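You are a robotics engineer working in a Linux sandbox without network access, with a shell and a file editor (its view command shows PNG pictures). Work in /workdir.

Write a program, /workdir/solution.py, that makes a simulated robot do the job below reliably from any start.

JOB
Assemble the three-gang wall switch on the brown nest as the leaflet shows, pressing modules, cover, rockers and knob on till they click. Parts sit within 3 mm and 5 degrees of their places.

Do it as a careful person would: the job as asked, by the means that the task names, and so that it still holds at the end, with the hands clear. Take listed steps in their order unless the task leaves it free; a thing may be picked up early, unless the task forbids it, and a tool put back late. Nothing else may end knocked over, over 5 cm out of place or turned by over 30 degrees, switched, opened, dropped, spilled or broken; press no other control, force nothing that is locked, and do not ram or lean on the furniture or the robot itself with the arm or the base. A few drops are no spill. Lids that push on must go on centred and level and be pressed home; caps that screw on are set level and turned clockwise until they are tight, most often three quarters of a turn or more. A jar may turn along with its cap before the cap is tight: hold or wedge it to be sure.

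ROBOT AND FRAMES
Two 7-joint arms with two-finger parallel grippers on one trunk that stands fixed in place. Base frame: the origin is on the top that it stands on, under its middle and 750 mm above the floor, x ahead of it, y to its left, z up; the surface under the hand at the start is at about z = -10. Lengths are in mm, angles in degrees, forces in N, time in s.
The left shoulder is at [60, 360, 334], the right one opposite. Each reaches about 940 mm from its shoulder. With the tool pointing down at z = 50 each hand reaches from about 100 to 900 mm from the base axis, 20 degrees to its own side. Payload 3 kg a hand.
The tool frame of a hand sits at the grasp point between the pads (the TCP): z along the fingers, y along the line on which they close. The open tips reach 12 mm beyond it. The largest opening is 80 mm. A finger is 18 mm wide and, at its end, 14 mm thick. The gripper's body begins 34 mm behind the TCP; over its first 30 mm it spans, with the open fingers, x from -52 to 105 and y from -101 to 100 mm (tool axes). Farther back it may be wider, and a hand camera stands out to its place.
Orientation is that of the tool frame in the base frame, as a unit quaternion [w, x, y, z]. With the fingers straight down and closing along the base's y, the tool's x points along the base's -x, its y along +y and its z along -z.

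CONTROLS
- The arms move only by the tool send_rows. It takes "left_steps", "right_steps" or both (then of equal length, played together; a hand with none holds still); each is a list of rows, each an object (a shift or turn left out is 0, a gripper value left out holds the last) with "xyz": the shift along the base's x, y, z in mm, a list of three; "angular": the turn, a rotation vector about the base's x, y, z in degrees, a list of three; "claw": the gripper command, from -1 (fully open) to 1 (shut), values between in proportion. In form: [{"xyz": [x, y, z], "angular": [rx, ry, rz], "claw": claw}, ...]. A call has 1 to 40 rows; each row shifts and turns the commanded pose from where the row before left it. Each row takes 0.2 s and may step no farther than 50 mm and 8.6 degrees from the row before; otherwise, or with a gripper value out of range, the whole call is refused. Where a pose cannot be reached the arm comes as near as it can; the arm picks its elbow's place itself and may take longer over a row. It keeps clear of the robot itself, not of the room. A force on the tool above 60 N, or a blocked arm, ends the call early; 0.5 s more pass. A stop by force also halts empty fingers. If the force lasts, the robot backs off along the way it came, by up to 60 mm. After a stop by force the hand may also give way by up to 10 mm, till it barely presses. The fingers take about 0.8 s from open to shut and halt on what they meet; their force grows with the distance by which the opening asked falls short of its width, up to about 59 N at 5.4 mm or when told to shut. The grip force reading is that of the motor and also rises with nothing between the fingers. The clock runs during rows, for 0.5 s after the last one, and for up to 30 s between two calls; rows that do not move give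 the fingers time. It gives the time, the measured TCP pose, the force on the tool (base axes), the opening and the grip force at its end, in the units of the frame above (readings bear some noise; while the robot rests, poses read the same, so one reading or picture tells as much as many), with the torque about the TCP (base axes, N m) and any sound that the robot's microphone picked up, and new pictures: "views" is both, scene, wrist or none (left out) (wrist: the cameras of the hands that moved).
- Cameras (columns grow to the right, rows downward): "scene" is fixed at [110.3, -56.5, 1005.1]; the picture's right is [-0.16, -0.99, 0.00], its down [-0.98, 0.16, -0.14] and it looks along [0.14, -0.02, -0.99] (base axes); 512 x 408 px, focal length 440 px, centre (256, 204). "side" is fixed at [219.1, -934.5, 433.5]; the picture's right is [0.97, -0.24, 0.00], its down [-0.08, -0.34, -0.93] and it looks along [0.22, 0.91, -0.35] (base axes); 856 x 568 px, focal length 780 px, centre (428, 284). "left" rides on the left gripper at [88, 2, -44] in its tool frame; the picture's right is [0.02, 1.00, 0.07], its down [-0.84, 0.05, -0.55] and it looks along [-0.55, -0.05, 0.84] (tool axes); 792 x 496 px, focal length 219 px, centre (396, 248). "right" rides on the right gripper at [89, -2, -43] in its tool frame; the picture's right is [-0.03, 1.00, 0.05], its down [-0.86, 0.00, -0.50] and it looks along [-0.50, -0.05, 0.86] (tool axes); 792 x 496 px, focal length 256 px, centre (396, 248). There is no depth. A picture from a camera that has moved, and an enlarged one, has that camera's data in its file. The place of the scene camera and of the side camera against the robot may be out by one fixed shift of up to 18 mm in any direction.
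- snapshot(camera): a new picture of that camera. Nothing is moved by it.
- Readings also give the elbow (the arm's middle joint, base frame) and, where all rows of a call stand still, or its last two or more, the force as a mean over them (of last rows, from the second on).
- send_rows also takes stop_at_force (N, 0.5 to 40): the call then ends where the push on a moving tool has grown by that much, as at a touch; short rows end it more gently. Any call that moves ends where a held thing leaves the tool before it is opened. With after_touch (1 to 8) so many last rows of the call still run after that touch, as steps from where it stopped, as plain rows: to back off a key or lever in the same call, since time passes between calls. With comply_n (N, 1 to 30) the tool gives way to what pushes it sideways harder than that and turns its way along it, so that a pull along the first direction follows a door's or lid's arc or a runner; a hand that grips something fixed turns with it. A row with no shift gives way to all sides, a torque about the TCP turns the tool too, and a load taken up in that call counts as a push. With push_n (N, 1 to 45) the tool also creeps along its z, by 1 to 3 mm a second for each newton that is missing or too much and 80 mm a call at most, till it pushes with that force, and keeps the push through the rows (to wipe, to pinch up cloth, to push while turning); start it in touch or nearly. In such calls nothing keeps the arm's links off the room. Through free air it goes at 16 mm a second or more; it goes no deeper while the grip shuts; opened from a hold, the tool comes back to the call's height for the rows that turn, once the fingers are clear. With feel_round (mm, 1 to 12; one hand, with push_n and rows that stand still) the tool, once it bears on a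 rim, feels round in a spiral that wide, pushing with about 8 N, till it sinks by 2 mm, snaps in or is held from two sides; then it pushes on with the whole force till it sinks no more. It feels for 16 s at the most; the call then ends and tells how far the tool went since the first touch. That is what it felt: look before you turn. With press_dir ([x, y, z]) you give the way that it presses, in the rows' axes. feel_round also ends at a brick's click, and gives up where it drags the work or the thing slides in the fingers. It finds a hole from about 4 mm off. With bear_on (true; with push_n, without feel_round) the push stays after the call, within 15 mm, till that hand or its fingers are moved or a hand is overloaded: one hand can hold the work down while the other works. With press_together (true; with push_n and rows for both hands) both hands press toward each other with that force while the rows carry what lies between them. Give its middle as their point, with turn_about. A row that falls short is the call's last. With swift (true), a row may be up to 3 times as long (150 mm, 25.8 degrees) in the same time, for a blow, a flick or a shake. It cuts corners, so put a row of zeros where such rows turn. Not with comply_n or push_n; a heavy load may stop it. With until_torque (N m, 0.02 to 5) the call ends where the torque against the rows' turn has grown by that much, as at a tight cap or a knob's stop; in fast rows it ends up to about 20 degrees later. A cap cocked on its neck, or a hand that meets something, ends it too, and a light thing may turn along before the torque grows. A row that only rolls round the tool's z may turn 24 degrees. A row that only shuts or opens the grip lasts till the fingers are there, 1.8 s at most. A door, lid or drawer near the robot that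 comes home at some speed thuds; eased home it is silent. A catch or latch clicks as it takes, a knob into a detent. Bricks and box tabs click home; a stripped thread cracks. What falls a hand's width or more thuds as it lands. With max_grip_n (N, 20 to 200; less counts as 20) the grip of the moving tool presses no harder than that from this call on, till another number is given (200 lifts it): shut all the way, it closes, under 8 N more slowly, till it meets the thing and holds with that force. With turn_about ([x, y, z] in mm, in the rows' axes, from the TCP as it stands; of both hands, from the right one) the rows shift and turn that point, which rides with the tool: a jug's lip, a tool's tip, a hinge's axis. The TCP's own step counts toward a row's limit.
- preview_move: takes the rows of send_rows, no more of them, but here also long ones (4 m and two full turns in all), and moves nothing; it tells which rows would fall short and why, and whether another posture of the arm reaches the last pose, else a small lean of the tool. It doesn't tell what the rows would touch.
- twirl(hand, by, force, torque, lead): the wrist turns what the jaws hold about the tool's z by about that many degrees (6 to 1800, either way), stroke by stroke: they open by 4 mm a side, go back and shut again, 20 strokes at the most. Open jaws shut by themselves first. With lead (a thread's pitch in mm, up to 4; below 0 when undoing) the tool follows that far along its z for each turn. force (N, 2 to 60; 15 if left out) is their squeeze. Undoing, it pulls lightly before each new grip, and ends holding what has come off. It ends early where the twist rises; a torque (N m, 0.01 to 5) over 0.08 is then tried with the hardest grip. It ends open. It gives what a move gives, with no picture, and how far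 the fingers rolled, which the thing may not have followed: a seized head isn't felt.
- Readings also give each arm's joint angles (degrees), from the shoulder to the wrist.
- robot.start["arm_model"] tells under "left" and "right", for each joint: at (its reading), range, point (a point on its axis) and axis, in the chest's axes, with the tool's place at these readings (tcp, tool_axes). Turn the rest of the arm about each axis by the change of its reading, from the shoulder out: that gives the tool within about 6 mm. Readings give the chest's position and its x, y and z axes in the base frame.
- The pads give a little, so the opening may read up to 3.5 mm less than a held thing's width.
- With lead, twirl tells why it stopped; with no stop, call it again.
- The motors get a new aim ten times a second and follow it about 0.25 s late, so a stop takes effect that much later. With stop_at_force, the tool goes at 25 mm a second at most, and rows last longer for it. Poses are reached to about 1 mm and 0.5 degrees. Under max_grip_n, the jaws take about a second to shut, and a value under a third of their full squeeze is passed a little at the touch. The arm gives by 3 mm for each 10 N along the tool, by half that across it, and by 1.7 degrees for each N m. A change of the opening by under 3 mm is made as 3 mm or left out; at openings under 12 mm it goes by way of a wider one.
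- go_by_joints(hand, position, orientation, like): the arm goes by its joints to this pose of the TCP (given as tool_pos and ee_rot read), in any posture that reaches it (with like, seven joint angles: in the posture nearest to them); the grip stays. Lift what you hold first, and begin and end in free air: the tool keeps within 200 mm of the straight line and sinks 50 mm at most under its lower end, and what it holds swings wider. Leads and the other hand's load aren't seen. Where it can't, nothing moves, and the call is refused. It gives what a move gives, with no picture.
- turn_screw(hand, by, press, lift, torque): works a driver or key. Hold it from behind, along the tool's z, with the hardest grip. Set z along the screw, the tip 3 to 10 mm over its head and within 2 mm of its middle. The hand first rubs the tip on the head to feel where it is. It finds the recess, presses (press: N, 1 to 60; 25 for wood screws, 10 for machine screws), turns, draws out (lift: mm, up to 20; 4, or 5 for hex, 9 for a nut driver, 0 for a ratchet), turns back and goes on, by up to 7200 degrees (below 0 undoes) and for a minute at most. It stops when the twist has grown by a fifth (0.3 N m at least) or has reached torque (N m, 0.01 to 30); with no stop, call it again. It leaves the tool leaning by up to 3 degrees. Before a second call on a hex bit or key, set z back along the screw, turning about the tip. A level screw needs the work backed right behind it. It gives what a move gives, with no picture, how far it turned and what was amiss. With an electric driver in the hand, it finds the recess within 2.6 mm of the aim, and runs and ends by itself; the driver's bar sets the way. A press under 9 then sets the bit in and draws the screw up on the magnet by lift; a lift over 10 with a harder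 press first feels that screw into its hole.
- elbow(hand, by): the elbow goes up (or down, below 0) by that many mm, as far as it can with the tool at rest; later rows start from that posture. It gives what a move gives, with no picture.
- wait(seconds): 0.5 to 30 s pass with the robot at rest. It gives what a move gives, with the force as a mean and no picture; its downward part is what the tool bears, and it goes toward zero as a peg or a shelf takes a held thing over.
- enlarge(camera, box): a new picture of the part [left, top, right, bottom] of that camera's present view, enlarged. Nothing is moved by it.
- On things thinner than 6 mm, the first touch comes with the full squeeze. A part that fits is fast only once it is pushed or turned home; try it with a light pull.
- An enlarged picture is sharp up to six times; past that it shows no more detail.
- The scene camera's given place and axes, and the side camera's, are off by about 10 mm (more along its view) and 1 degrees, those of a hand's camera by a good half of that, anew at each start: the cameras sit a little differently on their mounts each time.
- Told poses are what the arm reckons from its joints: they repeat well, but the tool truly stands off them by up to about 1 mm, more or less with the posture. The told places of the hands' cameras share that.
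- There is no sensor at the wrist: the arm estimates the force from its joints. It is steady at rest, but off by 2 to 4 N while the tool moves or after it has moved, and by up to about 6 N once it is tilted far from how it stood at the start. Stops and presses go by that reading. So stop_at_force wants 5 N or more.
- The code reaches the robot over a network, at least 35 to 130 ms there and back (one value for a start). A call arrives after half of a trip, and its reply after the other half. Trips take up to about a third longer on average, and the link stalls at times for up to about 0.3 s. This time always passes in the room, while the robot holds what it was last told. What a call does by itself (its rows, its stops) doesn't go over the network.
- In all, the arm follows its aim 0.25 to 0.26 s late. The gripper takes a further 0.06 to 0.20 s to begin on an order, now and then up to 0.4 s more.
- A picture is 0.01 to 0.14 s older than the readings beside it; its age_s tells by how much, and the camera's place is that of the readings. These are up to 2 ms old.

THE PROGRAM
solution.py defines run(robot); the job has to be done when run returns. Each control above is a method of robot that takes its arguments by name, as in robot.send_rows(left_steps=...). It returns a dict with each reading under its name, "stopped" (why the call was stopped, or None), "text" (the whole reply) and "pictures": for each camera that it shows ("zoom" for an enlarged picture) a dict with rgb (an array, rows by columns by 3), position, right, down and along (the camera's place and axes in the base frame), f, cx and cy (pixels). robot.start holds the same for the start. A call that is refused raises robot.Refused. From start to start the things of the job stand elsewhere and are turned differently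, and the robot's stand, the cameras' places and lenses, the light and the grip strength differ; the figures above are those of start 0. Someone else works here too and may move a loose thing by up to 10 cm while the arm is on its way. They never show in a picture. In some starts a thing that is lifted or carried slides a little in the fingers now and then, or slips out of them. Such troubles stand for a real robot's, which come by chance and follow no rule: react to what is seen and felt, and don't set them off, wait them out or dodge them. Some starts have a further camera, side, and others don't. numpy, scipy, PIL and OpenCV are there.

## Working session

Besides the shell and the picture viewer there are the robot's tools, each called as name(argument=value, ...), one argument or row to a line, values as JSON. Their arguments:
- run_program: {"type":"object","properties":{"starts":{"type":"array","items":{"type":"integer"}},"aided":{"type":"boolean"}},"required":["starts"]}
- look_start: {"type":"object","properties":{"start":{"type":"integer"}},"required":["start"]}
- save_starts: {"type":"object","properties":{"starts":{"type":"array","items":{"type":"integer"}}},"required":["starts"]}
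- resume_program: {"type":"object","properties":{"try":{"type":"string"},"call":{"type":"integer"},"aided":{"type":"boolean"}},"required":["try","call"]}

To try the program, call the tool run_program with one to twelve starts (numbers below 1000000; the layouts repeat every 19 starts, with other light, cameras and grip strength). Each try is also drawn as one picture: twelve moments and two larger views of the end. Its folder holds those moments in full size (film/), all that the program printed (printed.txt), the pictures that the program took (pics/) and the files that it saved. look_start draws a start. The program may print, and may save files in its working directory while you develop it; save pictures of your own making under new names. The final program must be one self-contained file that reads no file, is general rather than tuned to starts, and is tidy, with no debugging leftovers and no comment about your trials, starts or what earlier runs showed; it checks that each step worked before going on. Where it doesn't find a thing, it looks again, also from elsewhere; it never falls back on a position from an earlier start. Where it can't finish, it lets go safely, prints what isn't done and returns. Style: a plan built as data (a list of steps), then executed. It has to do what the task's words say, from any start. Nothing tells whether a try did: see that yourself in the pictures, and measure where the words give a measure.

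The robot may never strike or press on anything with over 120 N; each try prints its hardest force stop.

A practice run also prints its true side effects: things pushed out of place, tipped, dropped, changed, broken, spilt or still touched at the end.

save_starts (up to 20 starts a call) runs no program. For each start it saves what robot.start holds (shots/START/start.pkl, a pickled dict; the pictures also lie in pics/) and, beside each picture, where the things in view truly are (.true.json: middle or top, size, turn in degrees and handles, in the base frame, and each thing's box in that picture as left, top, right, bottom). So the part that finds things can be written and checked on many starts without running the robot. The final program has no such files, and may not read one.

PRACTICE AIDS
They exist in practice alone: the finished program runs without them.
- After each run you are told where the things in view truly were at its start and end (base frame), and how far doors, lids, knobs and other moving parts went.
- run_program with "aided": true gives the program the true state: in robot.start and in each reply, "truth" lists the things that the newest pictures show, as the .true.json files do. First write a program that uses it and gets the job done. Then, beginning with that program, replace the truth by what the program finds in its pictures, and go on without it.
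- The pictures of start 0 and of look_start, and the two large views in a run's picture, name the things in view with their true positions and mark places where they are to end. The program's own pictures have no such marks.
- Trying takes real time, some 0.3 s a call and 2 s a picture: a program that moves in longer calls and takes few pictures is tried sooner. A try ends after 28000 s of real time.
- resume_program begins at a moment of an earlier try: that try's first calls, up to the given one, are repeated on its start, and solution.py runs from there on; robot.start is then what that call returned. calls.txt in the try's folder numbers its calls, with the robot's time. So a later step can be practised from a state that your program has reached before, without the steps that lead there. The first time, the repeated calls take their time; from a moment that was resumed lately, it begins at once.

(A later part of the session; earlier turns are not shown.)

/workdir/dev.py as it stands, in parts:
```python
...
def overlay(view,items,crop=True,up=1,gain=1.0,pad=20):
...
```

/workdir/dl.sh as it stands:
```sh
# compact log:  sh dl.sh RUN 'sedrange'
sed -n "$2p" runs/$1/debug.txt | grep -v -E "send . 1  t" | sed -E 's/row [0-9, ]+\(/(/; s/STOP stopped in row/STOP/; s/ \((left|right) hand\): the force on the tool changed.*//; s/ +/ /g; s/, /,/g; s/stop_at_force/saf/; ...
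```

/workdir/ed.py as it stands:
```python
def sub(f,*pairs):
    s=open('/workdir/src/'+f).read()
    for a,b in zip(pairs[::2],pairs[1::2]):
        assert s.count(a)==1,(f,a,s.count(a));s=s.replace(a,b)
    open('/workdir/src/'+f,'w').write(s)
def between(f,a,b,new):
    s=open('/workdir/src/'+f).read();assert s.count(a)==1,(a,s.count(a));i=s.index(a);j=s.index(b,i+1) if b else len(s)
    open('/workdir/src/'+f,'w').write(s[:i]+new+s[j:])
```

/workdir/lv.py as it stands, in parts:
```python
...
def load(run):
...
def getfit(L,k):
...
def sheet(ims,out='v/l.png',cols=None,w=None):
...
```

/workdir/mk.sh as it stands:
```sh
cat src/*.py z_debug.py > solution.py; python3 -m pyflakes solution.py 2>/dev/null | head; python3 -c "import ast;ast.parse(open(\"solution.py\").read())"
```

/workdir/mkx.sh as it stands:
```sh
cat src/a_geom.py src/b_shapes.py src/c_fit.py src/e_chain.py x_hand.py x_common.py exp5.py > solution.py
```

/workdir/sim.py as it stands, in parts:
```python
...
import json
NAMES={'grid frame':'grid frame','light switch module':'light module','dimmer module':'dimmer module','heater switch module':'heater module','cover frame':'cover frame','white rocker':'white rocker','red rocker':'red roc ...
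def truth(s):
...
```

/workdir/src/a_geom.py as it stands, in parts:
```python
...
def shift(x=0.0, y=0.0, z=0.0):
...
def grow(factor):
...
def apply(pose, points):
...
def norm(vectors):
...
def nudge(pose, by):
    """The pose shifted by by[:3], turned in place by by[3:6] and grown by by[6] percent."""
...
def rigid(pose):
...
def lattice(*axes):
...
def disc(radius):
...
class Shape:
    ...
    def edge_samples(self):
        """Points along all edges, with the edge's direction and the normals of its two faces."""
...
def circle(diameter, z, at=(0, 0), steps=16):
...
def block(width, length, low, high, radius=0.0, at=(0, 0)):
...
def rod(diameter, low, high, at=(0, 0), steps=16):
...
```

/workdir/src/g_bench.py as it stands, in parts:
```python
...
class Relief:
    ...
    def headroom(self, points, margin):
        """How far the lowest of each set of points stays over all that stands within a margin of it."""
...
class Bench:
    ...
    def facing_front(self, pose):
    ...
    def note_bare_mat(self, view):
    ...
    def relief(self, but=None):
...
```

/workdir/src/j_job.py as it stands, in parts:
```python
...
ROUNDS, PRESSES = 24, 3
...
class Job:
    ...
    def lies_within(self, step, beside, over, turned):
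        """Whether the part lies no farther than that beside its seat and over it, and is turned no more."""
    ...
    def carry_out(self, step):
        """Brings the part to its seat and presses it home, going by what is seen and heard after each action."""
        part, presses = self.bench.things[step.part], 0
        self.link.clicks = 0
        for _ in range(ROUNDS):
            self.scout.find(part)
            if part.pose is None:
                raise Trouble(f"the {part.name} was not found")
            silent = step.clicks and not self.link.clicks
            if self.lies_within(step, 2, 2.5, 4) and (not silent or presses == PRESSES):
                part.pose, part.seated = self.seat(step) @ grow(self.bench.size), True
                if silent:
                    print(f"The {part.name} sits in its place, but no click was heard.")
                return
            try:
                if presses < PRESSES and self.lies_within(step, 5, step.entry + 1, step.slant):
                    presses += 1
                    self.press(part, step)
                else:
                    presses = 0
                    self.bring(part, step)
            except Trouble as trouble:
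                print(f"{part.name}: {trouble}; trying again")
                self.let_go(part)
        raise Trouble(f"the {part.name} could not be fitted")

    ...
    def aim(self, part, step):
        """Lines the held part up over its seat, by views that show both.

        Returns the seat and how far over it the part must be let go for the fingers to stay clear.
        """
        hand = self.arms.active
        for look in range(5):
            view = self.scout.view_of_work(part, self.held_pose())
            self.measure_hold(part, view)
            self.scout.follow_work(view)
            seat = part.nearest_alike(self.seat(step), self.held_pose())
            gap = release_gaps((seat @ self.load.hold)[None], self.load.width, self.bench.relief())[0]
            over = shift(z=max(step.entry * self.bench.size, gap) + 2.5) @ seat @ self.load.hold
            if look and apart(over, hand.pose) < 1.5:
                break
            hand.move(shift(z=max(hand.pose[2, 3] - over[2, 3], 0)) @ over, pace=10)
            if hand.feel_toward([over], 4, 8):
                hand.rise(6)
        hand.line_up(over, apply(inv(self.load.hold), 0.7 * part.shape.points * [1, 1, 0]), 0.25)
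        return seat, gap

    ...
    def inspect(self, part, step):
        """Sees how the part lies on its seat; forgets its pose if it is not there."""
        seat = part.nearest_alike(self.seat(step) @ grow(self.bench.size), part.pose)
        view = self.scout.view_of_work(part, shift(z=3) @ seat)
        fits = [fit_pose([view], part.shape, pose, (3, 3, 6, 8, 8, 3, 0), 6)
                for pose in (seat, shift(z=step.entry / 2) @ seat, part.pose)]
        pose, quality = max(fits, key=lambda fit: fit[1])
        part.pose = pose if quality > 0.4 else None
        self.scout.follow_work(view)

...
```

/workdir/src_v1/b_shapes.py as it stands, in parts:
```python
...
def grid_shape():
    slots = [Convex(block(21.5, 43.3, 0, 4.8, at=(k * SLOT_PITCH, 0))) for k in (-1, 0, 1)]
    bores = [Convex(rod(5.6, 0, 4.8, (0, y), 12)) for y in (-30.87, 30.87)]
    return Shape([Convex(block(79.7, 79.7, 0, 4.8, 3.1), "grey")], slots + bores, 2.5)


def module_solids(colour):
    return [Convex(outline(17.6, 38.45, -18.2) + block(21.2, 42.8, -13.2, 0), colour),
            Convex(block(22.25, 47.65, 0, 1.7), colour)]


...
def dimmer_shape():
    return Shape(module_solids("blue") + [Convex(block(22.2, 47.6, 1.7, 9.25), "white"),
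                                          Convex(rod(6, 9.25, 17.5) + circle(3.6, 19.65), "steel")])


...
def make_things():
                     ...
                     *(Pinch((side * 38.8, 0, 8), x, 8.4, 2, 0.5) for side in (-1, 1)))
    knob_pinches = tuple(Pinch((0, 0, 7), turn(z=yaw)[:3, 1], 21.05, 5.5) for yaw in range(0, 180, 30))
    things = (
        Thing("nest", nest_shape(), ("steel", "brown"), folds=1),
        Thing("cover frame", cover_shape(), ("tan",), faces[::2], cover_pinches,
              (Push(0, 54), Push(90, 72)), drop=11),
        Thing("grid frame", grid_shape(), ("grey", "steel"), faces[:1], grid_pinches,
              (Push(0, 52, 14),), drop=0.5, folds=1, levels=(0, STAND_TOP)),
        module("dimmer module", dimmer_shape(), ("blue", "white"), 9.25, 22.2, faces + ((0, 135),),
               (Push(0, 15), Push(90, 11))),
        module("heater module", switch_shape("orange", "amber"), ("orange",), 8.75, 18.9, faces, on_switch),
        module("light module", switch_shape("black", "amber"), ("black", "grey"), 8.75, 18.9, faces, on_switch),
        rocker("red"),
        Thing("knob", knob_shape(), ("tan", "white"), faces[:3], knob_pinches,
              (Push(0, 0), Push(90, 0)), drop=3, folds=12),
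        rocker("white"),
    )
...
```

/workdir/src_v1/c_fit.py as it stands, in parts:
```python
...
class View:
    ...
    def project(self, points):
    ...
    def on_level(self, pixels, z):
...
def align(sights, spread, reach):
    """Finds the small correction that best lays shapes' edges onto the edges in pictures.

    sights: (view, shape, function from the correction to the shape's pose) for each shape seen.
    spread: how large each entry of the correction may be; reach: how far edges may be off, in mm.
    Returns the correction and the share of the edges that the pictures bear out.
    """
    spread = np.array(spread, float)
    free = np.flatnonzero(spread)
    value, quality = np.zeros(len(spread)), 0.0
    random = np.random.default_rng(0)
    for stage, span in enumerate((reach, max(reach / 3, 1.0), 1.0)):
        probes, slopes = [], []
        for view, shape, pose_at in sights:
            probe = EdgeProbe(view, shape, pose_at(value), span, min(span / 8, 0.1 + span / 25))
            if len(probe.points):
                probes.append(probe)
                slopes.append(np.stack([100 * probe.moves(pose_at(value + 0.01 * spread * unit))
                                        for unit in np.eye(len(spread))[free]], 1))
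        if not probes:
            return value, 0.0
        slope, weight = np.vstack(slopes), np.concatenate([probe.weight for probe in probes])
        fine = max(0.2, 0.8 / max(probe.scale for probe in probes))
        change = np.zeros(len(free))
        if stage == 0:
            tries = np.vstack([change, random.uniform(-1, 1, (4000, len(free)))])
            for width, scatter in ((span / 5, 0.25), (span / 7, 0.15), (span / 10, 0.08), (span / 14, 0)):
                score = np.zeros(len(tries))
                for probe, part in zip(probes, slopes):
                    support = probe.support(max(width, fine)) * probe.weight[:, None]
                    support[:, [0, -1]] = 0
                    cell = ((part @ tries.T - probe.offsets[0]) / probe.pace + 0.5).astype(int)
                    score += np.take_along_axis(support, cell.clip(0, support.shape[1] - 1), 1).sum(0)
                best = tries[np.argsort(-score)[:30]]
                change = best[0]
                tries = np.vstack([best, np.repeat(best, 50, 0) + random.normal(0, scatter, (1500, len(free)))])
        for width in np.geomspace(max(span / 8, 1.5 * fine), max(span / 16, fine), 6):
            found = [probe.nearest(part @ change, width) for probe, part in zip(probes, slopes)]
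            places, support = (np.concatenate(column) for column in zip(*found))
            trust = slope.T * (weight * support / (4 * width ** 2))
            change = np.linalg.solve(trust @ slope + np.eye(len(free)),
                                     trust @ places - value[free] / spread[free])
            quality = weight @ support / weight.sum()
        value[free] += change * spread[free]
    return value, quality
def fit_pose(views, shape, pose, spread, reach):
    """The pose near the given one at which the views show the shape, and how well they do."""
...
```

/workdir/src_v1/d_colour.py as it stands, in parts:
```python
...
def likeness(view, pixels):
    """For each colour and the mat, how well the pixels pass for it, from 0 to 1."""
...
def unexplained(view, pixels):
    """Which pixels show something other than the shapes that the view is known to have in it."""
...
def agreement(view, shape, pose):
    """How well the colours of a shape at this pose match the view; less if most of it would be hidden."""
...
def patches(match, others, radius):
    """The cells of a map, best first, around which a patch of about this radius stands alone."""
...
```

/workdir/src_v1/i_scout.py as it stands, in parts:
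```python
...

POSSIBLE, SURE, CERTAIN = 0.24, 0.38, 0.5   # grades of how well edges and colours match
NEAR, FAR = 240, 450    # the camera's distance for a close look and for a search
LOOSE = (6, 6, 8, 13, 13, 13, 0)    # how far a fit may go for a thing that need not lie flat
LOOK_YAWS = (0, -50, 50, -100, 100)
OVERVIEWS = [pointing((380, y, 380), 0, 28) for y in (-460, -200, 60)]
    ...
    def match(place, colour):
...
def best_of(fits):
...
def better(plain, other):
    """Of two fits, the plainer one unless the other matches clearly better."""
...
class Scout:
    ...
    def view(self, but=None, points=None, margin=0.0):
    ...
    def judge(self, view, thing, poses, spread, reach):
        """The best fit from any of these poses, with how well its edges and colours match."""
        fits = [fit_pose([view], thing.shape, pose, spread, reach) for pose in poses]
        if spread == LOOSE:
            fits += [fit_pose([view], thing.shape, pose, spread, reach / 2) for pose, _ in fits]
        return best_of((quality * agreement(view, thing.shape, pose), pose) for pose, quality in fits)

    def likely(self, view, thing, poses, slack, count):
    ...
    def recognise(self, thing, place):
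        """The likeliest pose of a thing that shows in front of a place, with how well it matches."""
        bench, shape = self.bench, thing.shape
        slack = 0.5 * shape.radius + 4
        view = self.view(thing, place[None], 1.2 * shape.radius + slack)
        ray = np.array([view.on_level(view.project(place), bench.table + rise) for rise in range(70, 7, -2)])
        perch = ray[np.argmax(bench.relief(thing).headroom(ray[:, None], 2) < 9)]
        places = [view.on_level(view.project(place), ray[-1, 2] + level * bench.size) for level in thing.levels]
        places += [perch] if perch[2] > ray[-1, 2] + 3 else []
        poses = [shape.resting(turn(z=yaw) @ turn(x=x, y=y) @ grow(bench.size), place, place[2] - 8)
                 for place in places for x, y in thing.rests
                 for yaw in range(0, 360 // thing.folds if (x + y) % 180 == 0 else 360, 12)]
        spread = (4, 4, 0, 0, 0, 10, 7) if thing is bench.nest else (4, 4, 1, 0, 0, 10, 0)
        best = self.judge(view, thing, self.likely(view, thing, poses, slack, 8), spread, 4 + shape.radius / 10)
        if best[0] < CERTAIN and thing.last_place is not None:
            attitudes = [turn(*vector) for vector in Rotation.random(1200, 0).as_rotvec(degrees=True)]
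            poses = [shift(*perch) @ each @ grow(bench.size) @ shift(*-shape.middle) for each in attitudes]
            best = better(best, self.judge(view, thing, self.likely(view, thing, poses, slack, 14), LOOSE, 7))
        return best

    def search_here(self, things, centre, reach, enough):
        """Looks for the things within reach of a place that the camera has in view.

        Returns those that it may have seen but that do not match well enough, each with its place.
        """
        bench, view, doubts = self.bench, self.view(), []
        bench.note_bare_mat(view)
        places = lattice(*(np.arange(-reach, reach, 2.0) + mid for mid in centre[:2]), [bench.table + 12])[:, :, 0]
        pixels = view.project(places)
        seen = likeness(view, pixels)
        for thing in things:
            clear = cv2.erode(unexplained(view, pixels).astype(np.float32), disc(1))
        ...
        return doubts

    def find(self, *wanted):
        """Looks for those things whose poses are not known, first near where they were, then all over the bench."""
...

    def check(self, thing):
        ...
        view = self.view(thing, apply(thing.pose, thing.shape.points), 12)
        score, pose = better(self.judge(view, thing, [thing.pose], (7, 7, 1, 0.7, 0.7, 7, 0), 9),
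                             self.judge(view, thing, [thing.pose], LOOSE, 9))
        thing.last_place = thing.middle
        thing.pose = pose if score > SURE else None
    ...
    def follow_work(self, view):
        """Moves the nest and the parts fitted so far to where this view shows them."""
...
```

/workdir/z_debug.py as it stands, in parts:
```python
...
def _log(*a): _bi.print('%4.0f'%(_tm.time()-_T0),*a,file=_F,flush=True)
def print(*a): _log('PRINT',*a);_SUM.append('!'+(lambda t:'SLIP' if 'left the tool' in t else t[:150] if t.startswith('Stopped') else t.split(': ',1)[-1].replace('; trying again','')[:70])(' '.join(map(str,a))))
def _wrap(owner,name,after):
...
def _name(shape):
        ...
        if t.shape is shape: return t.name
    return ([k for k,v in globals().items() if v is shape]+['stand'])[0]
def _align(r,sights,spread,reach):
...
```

```bash
cd /workdir && sh dl.sh 026_start6 '/TABLE/,/NOCLICK/' | grep -E "dimmer|white r|PRINT" | head -32; echo; sh dl.sh 026_start7 '/MOVE knob/,$' | grep -v -E "r 4 t" | head -70
```

```text
 26 ORDER (light,dimmer module,heater module)
 26 ORDER (white rocker,knob,red rocker)
 40 recognise dimmer v22 0.42 fit#13 q0.45 [ 392.5 -204.4 2.8] yaw-202.7 tilt87.0 d [0.1 0.6 1.9]
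 41 recognise dimmer v23 0.61 fit#14 q0.68 [ 305. -263.8 6.9] yaw-211.7 tilt0.0 d [-1.2 -1.1 -0.9]
 51 recognise white rocker v28 0.18 fit#40 q0.24 [ 598.3 -380. -1.5] yaw58.6 tilt180.0 d [-0.9 -2.3 0. ]
 53 recognise white rocker v29 0.23 fit#51 q0.34 [ 546.9 -432.3 37.3] yaw37.8 tilt87.0 d [-0.8 -1.3 -0. ]
 55 recognise white rocker v30 0.16 fit#57 q0.32 [ 175.4 -107.4 -1.3] yaw-267.9 tilt180.0 d [3.4 1. 0.2]
 71 recognise white rocker v39 0.37 fit#88 q0.50 [212.5 145.5 51.9] yaw-264.3 tilt0.0 d [ 0.1 -1.1 0.1]
 73 recognise white rocker v40 0.29 fit#99 q0.37 [231.7 202.7 -10.2] yaw-0.2 tilt0.0 d [-0.4 -0.4 -0. ]
 74 recognise white rocker v41 0.47 fit#102 q0.51 [ 391.7 -204.6 0.6] yaw-202.3 tilt87.0 d [ 0.7 1.2 -0.2]
 80 recognise white rocker v44 0.34 fit#114 q0.42 [204.3 181.3 -10.2] yaw-264.2 tilt0.0 d [ 0.1 1.7 -0. ]
 85 recognise white rocker v46 0.46 fit#120 q0.51 [ 392. -203.7 1.4] yaw-202.6 tilt87.0 d [-0.4 -0.8 0.6]
 87 FOUND dimmer [ 305. -263.8 6.9] yaw-211.7 tilt0.0
 87 FOUND white rocker [ 392. -203.7 1.4] yaw-202.6 tilt87.0
 105 MOVE dimmer right seat cost 1.8 w47 take [ 304.5 -263.5 14.1] yaw-212 tilt12 put [274. 4.4 35.5] yaw90 tilt12 12
 108 check dimmer v52 0.08 fit#136 q0.16 [ 309.5 -271.6 6.9] yaw-211.8 tilt0.0 d [ 4.4 -7.8 -0. ]
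 108 check dimmer v52 0.32 fit#138 q0.42 [ 311.7 -266. 1.5] yaw-214.0 tilt25.9 d [ 1.9 -1.4 -2.8]
 108 PRINT dimmer: it is not where it was; trying again
 113 recognise dimmer v54 0.42 fit#141 q0.51 [ 394.4 -205.1 2.5] yaw-202.4 tilt87.0 d [-1.3 -1. 1.6]
 116 recognise dimmer v54 0.46 fit#161 q0.56 [ 410.9 -206.2 -13.2] yaw-199.7 tilt168.3 d [-1.2 0.9 -4.4]
 118 recognise dimmer v55 0.32 fit#175 q0.41 [ 304.5 -263.5 7.7] yaw-211.8 tilt0.0 d [-1. -1.5 -0.1]
 121 recognise dimmer v55 0.66 fit#185 q0.76 [ 306.1 -265.6 -8.2] yaw-212.2 tilt4.2 d [-1.2 0.6 0.4]
 123 MOVE dimmer right seat cost 1.9 w47 take [ 305.9 -265.1 6.2] yaw-212 tilt12 put [273.6 4.9 42.7] yaw90 tilt15 10
 125 check dimmer v56 0.29 fit#191 q0.38 [ 307.2 -266.3 -9.3] yaw-210.4 tilt3.7 d [ 1.2 -0.7 -1.1]
 126 check dimmer v56 0.33
 126 PRINT dimmer: it is not where it was; trying again
 131 recognise dimmer v58 0.43 fit#195 q0.52 [ 394.4 -205.1 2.6] yaw-202.6 tilt87.0 d [-0.9 0.4 1.7]
 134 recognise dimmer v58 0.43 fit#228 q0.52 [ 409. -206.7 -10.7] yaw-14.6 tilt162.5 d [-2.3 2.6 -4.7]
 137 recognise dimmer v59 0.34 fit#230 q0.43 [ 304.6 -263.8 7.7] yaw-211.8 tilt0.0 d [-1.1 -1.7 -0.1]
 140 recognise dimmer v59 0.65
 141 MOVE dimmer right seat cost 1.1 w22 take [ 304.3 -263.7 16.3] yaw-122 tilt0 put [273.6 2.4 42.5] yaw-180 tilt2 31
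 146 check dimmer v60 0.24 fit#246 q0.37 [ 307.2 -263.1 2.3] yaw-32.4 tilt15.0 d [0.9 2.1 0. ]

 491 MOVE knob right seat cost 1.7 w20 take [ 149.7 -201. 14.6] yaw62 tilt48 put [ 326.8 -112.4 62.3] yaw84 tilt48 37
 495 r 40 t612 [159.7,-245.1,120.0] F [-2.2,0.1,0.9] w 13.4 q [-70 24 115 170 -27 70 15] 
 496 r 5 t614 [149.7,-200.5,53.1] F [-2.7,1.6,1.1] w 13.4 
 496 r 2 t615 [149.7,-200.5,53.1] F [-2.6,1.5,1.2] w 26.4 
 497 check knob v76 0.86 fit#226 q0.95 [ 150.4 -204.3 -0.9] yaw1.5 tilt0.1 d [ 1.8 -1.2 0.2]
 497 check knob v76 0.86
 498 r 2 t617 [151.5,-202.2,30.8] F [-2.2,1.2,1.2] w 26.4 
 499 r 4 saf: 7 t618 [150.8,-202.0,14.2] F [-2.5,1.7,1.1] w 26.4 
 499 r 2 t620 [150.8,-201.9,14.2] F [-2.6,1.6,1.2] w 19.4 
 502 r 12 t623 [327.3,-112.9,83.7] F [-0.9,1.6,-1.1] w 19.4 q [-69 -37 125 134 6 66 -38] 
 503 fit#229 v77 knob q0.71 [-0.9 0. 0.1 0.3 0.3 0.3 0. ]
 503 fit#230 v77 white rocker q0.71 [-0. 0.2 -0.1 0. 0. -0.1 0. ]
 505 r 2 t624 [326.8,-112.3,83.6] F [-1.2,1.6,-1.2] w 19.4 
 506 r 3 saf: 8 t626 [326.6,-112.9,73.5] F [-1.8,1.3,-0.8] w 19.4 
 507 fit#231 v78 knob q0.43 [ -3.8 -0.2 5.4 0.4 -11.2 0. 0. ]
 507 fit#232 v78 white rocker q0.72 [ 0.1 -0. 0.2 0. 0. 0. 0. ]
 508 r 3 t627 [326.6,-109.9,80.2] F [-1.9,0.2,-1.5] w 19.4 
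 508 r 1 saf: 8 t628 [327.6,-111.3,78.8] F [-2.2,0.4,-1.3] w 19.4 
 509 fit#233 v79 knob q0.45 [ 3.6 0.1 -4.7 -0.9 1.9 -0.2 0. ]
 509 fit#234 v79 white rocker q0.76 [-0. -0.1 0.1 0. 0. -0.1 0. ]
 510 r 2 t629 [327.3,-112.4,79.3] F [-2.3,1.1,-0.6] w 19.4 
 511 r 2 saf: 8 t630 [326.9,-112.4,74.3] F [-3.0,1.2,-0.3] w 19.4 
 512 fit#235 v80 knob q0.40 [-2.9 -0.3 4.7 1.3 -8.2 0.7 0. ]
 512 fit#236 v80 white rocker q0.69 [-0.1 0.2 -0. 0. 0. 0. 0. ]
 513 r 3 t632 [326.7,-109.2,79.0] F [-3.5,2.0,-1.1] w 19.4 
 514 r 1 saf: 8 t633 [326.6,-109.2,79.0] F [-3.3,2.1,-1.1] w 19.4 
 515 fit#237 v81 knob q0.41 [ 0.3 0. 1.6 -0.2 -7.3 0.1 0. ]
 515 fit#238 v81 white rocker q0.66 [ 0.1 -0.1 0.1 0. 0. -0. 0. ]
 516 r 2 t634 [327.5,-107.6,78.2] F [-2.5,2.1,-1.6] w 19.4 
 516 r 1 saf: 8 t635 [327.3,-107.2,79.4] F [-2.5,1.8,-1.8] w 19.4 
 534 r 2 t654 [327.8,-107.4,69.5] F [-2.4,1.7,-0.8] w 25.4 
 534 r 2 t655 [327.3,-107.3,93.5] F [-1.0,1.9,-1.2] w 25.4 
 535 fit#239 v82 knob q0.81 [ 0.1 -0. 0.7 -0.2 0.1 0.1 0. ]
 535 fit#240 v82 knob q0.81 [ 0.1 -0. -3.6 -0.3 0.2 0. 0. ]
 535 fit#241 v82 knob q0.81 [-0.2 -0.1 -0.9 0.4 -0.2 0.1 0. ]
 535 fit#242 v82 white rocker q0.80 [-0.1 0.2 -0.1 0. 0. -0. 0. ]
 537 PRINT knob: the right hand finds no way out; trying again
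 538 r 2 t658 [327.3,-107.4,93.2] F [-0.9,1.9,-1.3] w 28.4 
 538 r 2 t659 [327.3,-107.9,114.0] F [-0.6,1.4,-2.5] w 28.4 
 539 r 13 t663 [325.7,-114.1,96.9] F [-2.0,1.9,0.3] w 28.4 q [-60 -3 106 163 10 17 -48] 
 540 r 2 t665 [325.7,-114.0,96.8] F [-1.9,2.0,0.3] w 0.0 
 541 r 5 saf: 6 t666 [326.6,-115.0,79.3] F [-1.4,2.1,0.2] w 0.0 
 545 r 3 t675 [326.6,-115.2,116.6] F [-1.3,1.1,0.4] w 0.0 
 546 fit#243 v83 knob q0.48 [ 0.3 -1.4 -2.2 -6.5 0.1 -0. 0. ]
 546 fit#244 v83 knob q0.47 [ 0.3 -1.5 -6.5 -6.5 -0.2 -0.1 0. ]
 546 fit#245 v83 knob q0.48 [ 0.1 -1.2 -2.8 -6.4 -0.1 -0. 0. ]
 546 fit#246 v83 white rocker q0.78 [ 0.1 -0.5 -0.5 0. 0. 0.1 0. ]
 547 r 5 t678 [326.9,-114.4,96.8] F [-2.1,2.3,1.2] w 0.0 
 548 r 5 saf: 6 t679 [326.9,-114.5,76.7] F [-2.5,1.5,1.4] w 0.0 
 564 r 3 t695 [326.1,-116.8,105.5] F [-2.1,0.4,-0.2] w 0.0 
 564 fit#247 v84 knob q0.45 [-0.6 -0.6 -1.1 -5.7 -0. 0. 0. ]
 564 fit#248 v84 knob q0.45 [-0.6 -0.8 -5.5 -5.8 -0. 0. 0. ]
 564 fit#249 v84 knob q0.45 [-0.7 0. 0.7 0.4 -0.1 0. 0. ]
 565 fit#250 v84 white rocker q0.77 [-0.8 0.1 0.3 0. 0. -0. 0. ]
 565 MOVE knob right seat cost 0.7 w20 take [ 325.8 -116.3 60.8] yaw82 tilt-21 put [ 325.7 -117. 61.9] yaw84 tilt-27 6
 566 r 7 t698 [325.9,-115.7,99.3] F [-2.4,0.6,0.4] w 0.0 
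 566 r 2 t699 [325.9,-115.6,99.3] F [-2.5,0.6,0.5] w 26.0 
 567 check knob v85 0.42 fit#251 q0.61 [ 325.9 -115. 45.8] yaw22.2 tilt5.6 d [-0.1 0.8 0.5]
 567 check knob v85 0.52 fit#253 q0.75 [ 325.9 -114.5 45.9] yaw21.7 tilt0.4 d [ 0. 0. -0.]
 568 MOVE knob right seat cost 0.4 w20 take [ 326. -113.8 60.6] yaw82 tilt12 put [ 325.9 -114.3 61.3] yaw84 tilt12 7
 569 r 8 t703 [326.1,-112.9,98.6] F [-1.4,1.7,0.2] w 26.0 
 570 check knob v86 0.44 fit#254 q0.63 [ 325.8 -115. 46.1] yaw21.5 tilt0.5 d [-0.1 -0.5 0.2]
 570 check knob v86 0.31 fit#256 q0.45 [ 325.7 -115.8 44.1] yaw21.9 tilt7.6 d [-0. -0.4 0.4]
 570 r 2 t704 [325.1,-114.5,77.7] F [-0.8,1.8,0.8] w 26.0 
 571 r 5 saf: 7 t706 [325.6,-114.7,60.6] F [-1.3,1.2,0.1] w 26.0 
 573 r 2 t708 [326.1,-114.7,60.7] F [-1.0,1.0,0.6] w 19.3 
 575 r 5 t710 [325.7,-115.0,83.3] F [-1.2,1.0,-1.2] w 19.3 
 576 fit#257 v87 knob q0.44 [-2.1 0.1 0.2 0.7 7.6 0.1 0. ]
 576 fit#258 v87 white rocker q0.07 [-0.4 1.8 0.3 0. 0. 2. 0. ]
 576 PRINT knob: the work on the nest does not look as it should; trying again
```

look_start(
  start=33,
)

```text
clock: 0.0
left_tool_pos: [624.4, -80.9, 288.1]
left_ee_rot: [0.0, 0.0, 1.0, -0.001]
left_ft_force: [0.0, 0.0, 0.0]
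left_torque: [0.0, 0.0, 0.0]
left_width: 80.1
left_finger_force: 0.0
left_joint angles: [34.5, 32.7, 4.7, 78.4, -2.7, 69.0, 39.4]
left_elbow: [253.9, 218.8, 556.1]
right_tool_pos: [193.0, -758.5, 284.2]
right_ee_rot: [0.0, 0.0, 1.0, 0.0]
right_ft_force: [0.0, 0.0, 0.0]
right_torque: [0.0, 0.0, 0.0]
right_width: 80.1
right_finger_force: 0.1
right_joint angles: [-72.2, -18.6, 0.6, 146.2, 0.3, 52.4, -71.8]
right_elbow: [53.9, -338.1, 660.0]
chest position: [0.0, 0.1, 333.9]
chest axes: [[1.0, 0.0, 0.0], [0.0, 1.0, 0.0], [0.0, 0.0, 1.0]]
head pan, tilt: [-33.9, 64.2]
pictures: runs/029_start33/pics/000_scene.png, runs/029_start33/pics/000_right.png, runs/029_start33/pics/000_left.png, runs/029_start33/pics/000_side.png
```

View /workdir/runs/029_start33/pics/000_scene.png

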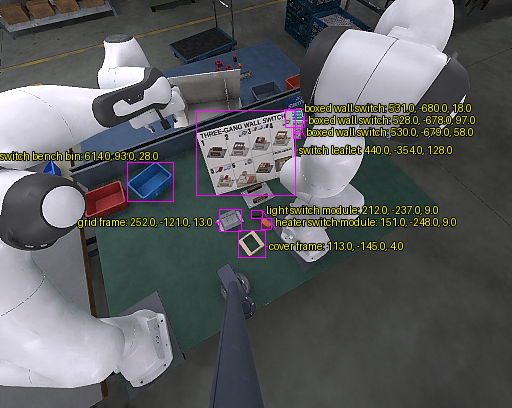

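```bash
cd /workdir && python3 lv.py 026_start6 f13 f14 f102 026_start7 f229 f231 f233 f243 f251 f258
```

```text
(no output)
```

View /workdir/v/l.png

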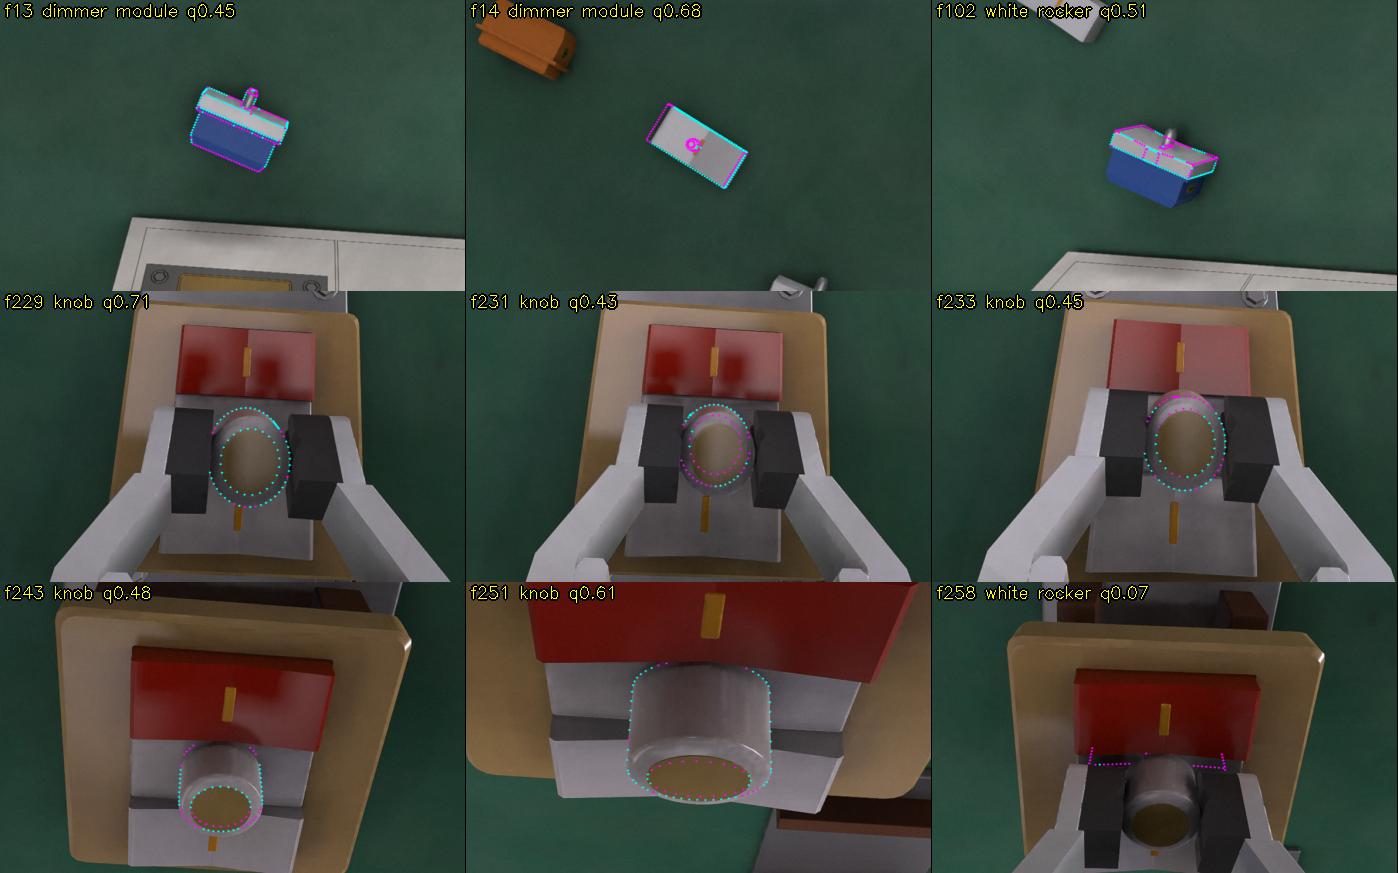

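```bash
cd /workdir && cat > e1.py <<'EOF'
from ed import *
sub('c_fit.py','''    spread = np.array(spread, float)
    free = np.flatnonzero(spread)
''','''    return max((align_within(sights, np.array(spread, float), share, share * reach) for share in (0.25, 1)),
               key=lambda fit: fit[1])


def align_within(sights, spread, share, reach):
    """Searches that share of the spread at random, then refines the best correction in ever finer stages."""
    free = np.flatnonzero(spread)
''','random.uniform(-1, 1, (4000, len(free)))','random.uniform(-share, share, (int(4000 * share), len(free)))',
'random.normal(0, scatter, (1500, len(free)))])','''
                                   + random.normal(0, share * scatter, (1500, len(free)))])''','np.repeat(best, 50, 0) + \n','np.repeat(best, 50, 0)\n')
sub('i_scout.py','''        return best_of((quality * agreement(view, thing.shape, pose), pose) for pose, quality in fits)
''','''        relief = self.bench.relief(thing)

        def grounded(pose):
            points = apply(pose, thing.shape.edge_samples[0])
            amiss = max(self.bench.table - points[:, 2].min(), relief.headroom(points, 4) - max(thing.levels))
            return np.clip(1.5 - amiss / 6, 0, 1)

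        return best_of((quality * agreement(view, thing.shape, pose) * grounded(pose), pose) for pose, quality in fits)
''','The best fit from any of these poses, with how well its edges and colours match.','The best fit from any of these poses, graded by its edges, its colours and whether it rests on something.',
'POSSIBLE, SURE, CERTAIN = 0.24, 0.38, 0.5 ','POSSIBLE, SURE, CERTAIN, PERFECT = 0.24, 0.38, 0.52, 0.7 ')
between('i_scout.py','        bench, view, doubts = self.bench','    def find(self','''        bench, view, matches = self.bench, self.view(), []
        bench.note_bare_mat(view)
        places = lattice(*(np.arange(-reach, reach, 2.0) + mid for mid in centre[:2]), [bench.table + 12])[:, :, 0]
        pixels = view.project(places)
        seen = likeness(view, pixels)
        for thing in things:
            clear = cv2.erode(unexplained(view, pixels).astype(np.float32), disc(1))
            cells = []
            for colour in thing.badge:
                found = patches(seen[colour] * clear, (1 - seen["mat"]) * clear, thing.shape.radius / 2)
                cells += [cell for cell in found[:3] if all(norm(np.subtract(cell, other)) > 4 for other in cells)]
            for cell in cells:
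                score, pose = self.recognise(thing, places[cell])
                matches += [(score, thing, pose)] if score > POSSIBLE else []
                if score > PERFECT:
                    view.screens.append((thing.shape, pose))
                    break
        taken, doubts = [], []
        for score, thing, pose in sorted(matches, key=lambda match: -match[0]):
            spot = view.on_level(view.project(apply(pose, thing.shape.middle)), bench.table + 10)
            if thing.pose is None and all(norm(spot - other) > 20 for other in taken):
                if score > enough:
                    thing.pose = pose if thing.folds > 1 else bench.facing_front(pose)
                    thing.last_place = thing.middle
                    taken.append(spot)
                else:
                    doubts.append((thing, spot))
        return doubts

''')
between('j_job.py','        fits = [fit_pose([view], part.shape, pose, (3, 3, 6','        self.scout.follow_work(view)\n\n    def press','''        level = [fit_pose([view], part.shape, seat, (2, 2, 4, 0, 0, 2, 0), 4)]
        askew = [fit_pose([view], part.shape, pose, (3, 3, 6, 8, 8, 3, 0), 6)
                 for pose in (seat, shift(z=step.entry / 2) @ seat, part.pose)]
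        quality, pose = better(*(best_of(fit[::-1] for fit in fits) for fits in (level, askew)))
        part.pose = pose if quality > 0.4 else None
''')
sub('j_job.py','''            if self.lies_within(step, 2, 2.5, 4) and (not silent or presses == PRESSES):
''','''            home = self.lies_within(step, 4, 3.5, 10) if self.link.clicks else self.lies_within(step, 2, 2.5, 4)
            if home and (not silent or presses == PRESSES):
''')
s=open('z_debug.py').read()
s=s.replace("def print(*a)","""def _f2(o,n):
    return getattr(o,n)
def print(*a)""",0)
open('z_debug.py','w').write(s)
EOF
python3 e1.py; sh mk.sh; cat > t2.py <<'EOF'
from lv import *
import sim
print([(t['name'][:6],t['size']) for t in sim.truth(6)][:8])
L=load('026_start6');ims=[]
for k in (13,141,195):
    V,sh,f=getfit(L,k)
    for sp in (f['spread'],(4,4,1,0,0,10,4),(4,4,1,5,5,10,0)):
        v,q=align([(V,sh,lambda by:nudge(f['start'],by))],sp,f['reach']);print(k,q.round(2),v)
    ims.append((overlay(V,[(sh,f['pose'])],up=3),str(k)))
L=load('026_start7')
for k in (231,243,247,251):
    V,sh,f=getfit(L,k);v,q=align([(V,sh,lambda by:nudge(f['start'],by))],(2,2,4,0,0,2,0),4);print(k,q.round(2),v)
    if k!=247: ims.append((overlay(V,[(sh,nudge(f['start'],v))],up=2,gain=1.4),str(k)))
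sheet(ims)
EOF
python3 t2.py
```

```text
[('grid f', [79.0, 79.0, 5.0]), ('light ', [22.0, 48.0, 27.0]), ('dimmer', [22.0, 48.0, 38.0]), ('heater', [22.0, 48.0, 27.0]), ('cover ', [85.0, 85.0, 11.0]), ('white ', [22.0, 48.0, 9.0]), ('red ro', [22.0, 48.0, 9.0]), ('dimmer', [21.0, 21.0, 14.0])]
13 0.45 [0.08 0.58 1.83 0.   0.   1.32 0.  ]
13 0.63 [0.35 0.46 0.03 0.   0.   1.42 1.91]
13 0.51 [-0.01  0.57  1.46  0.08  1.16  1.31  0.  ]
141 0.51 [-1.34 -0.97  1.62  0.    0.    1.59  0.  ]
141 0.57 [-0.66 -0.89  0.01  0.    0.    1.43  1.16]
141 0.63 [-1.08 -1.    1.21 -0.97 -1.8   1.37  0.  ]
195 0.52 [-0.94  0.43  1.68  0.    0.    1.43  0.  ]
195 0.58 [-0.25  0.56  0.03  0.    0.    1.35  1.24]
195 0.64 [-0.7   0.41  1.3  -1.   -1.78  1.29  0.  ]
231 0.63 [-0.02  0.    0.11  0.    0.   -0.03  0.  ]
243 0.62 [ 0.27 -0.5  -0.82  0.    0.    0.02  0.  ]
247 0.59 [-0.56  0.09  0.03  0.    0.    0.08  0.  ]
251 0.6 [-0.1   0.44  0.66  0.    0.    0.09  0.  ]
```

View /workdir/v/l.png

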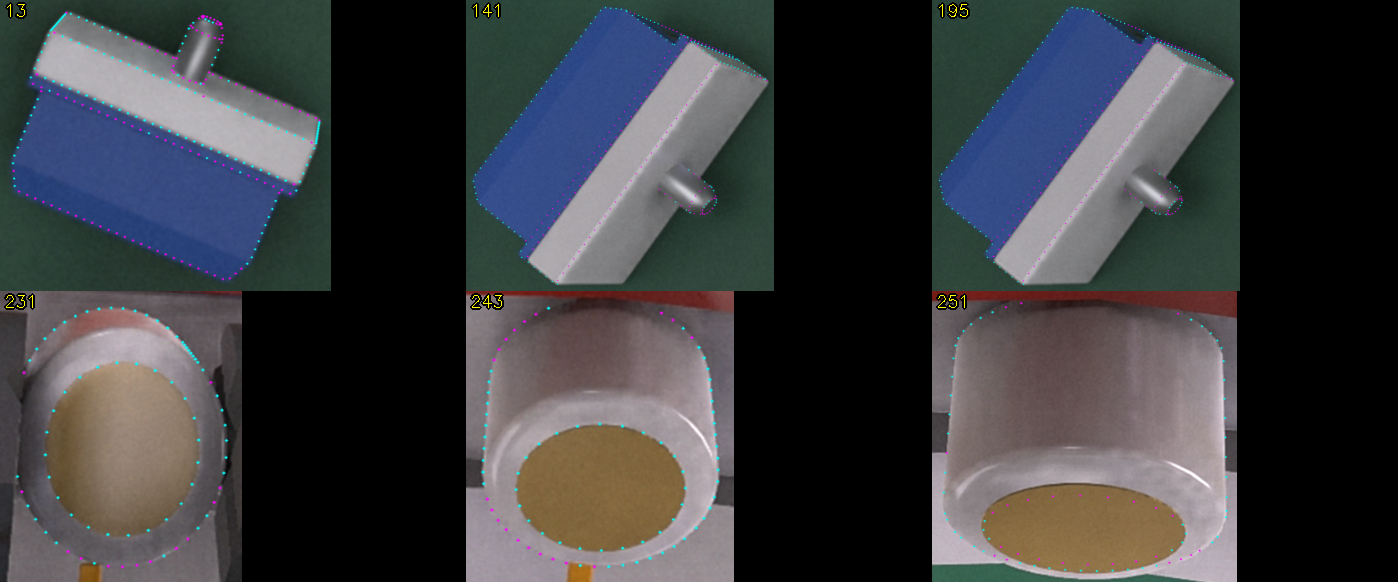

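```bash
cd /workdir && cat > t2.py <<'EOF'
from sim import *
from scipy.optimize import linprog
keys=[(n,i) for n in NAMES for i in range(3)];N=19
G=[{t['name']:t for t in truth(s)} for s in range(N)]
A=[];b=[]
for s in range(N):
    for k,(n,i) in enumerate(keys):
        o=G[s][n]['size'][i];r=np.zeros(len(keys)+N);r[k]=r[len(keys)+s]=1
        A+=[r,-r];b+=[np.log(o+.501),-np.log(o-.501)]
kc=keys.index(('cover frame',0));bd=[(None,None)]*len(r);bd[kc]=(np.log(86),)*2
def rng(k):
    c=np.zeros(len(r));c[k]=1;R=[linprog(s*c,A,b,bounds=bd) for s in(1,-1)]
    return [np.exp(x.x[k]) for x in R]
for n in NAMES: print(n,['%.2f-%.2f'%tuple(rng(keys.index((n,i)))) for i in range(3)])
print([(s,'%.3f-%.3f'%tuple(rng(len(keys)+s))) for s in range(8)])
EOF
python3 t2.py
```

```text
grid frame ['79.74-80.57', '79.74-80.57', '4.83-5.53']
light switch module ['22.14-22.63', '47.78-48.14', '26.91-27.24']
dimmer module ['22.14-22.63', '47.78-48.14', '37.72-38.40']
heater switch module ['22.14-22.63', '47.78-48.14', '26.91-27.24']
cover frame ['86.00-86.00', '85.35-86.65', '10.94-11.21']
white rocker ['22.14-22.63', '47.78-48.14', '8.97-9.08']
red rocker ['22.14-22.63', '47.78-48.14', '8.97-9.08']
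dimmer knob ['20.87-21.10', '20.87-21.10', '13.90-14.07']
[(0, '0.924-0.934'), (1, '0.925-0.936'), (2, '0.959-0.971'), (3, '0.924-0.931'), (4, '0.971-0.982'), (5, '0.937-0.948'), (6, '0.987-0.994'), (7, '0.949-0.959')]
```

```bash
cd /workdir && cat > e1.py <<'EOF'
from ed import *
sub('b_shapes.py','block(22.25, 47.65, 0, 1.7)','block(22.35, 47.8, 0, 1.7)','block(22.2, 47.6, 1.7, 9.25)','block(22.3, 47.8, 1.7, 9.3)','block(79.7, 79.7,','block(79.9, 79.9,',
 'rod(6, 9.25, 17.5) + circle(3.6, 19.65)','rod(6, 9.3, 17.6) + circle(3.6, 19.8)','("blue", "white"), 9.25, 22.2','("blue", "white"), 9.3, 22.3')
sub('i_scout.py','(4, 4, 1, 0, 0, 10, 0)','(4, 4, 0.7, 0, 0, 10, 1)','''        score, pose = better(self.judge(view, thing, [thing.pose], (7, 7, 1, 0.7, 0.7, 7, 0), 9),
                             self.judge(view, thing, [thing.pose], LOOSE, 9))
''','''        poses = [rigid(thing.pose) @ grow(self.bench.size)]
        score, pose = better(*(self.judge(view, thing, poses, spread, 9) for spread in (FLAT, LOOSE)))
''','''LOOSE = (6, 6, 8, 13, 13, 13, 0)    # how far a fit may go for a thing that need not lie flat
''','''FLAT, LOOSE = (7, 7, 1, 0.7, 0.7, 7, 0), (6, 6, 8, 13, 13, 13, 0)   # how far a fit may shift, turn and grow
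''')
s=open('z_debug.py').read()
s=s.replace("[k for k,v in globals().items() if v is shape]","[k for k,v in globals().items() if v is shape and k[0]!='_']")
open('z_debug.py','w').write(s)
EOF
python3 e1.py; sh mk.sh
```

```text
(no output)
```

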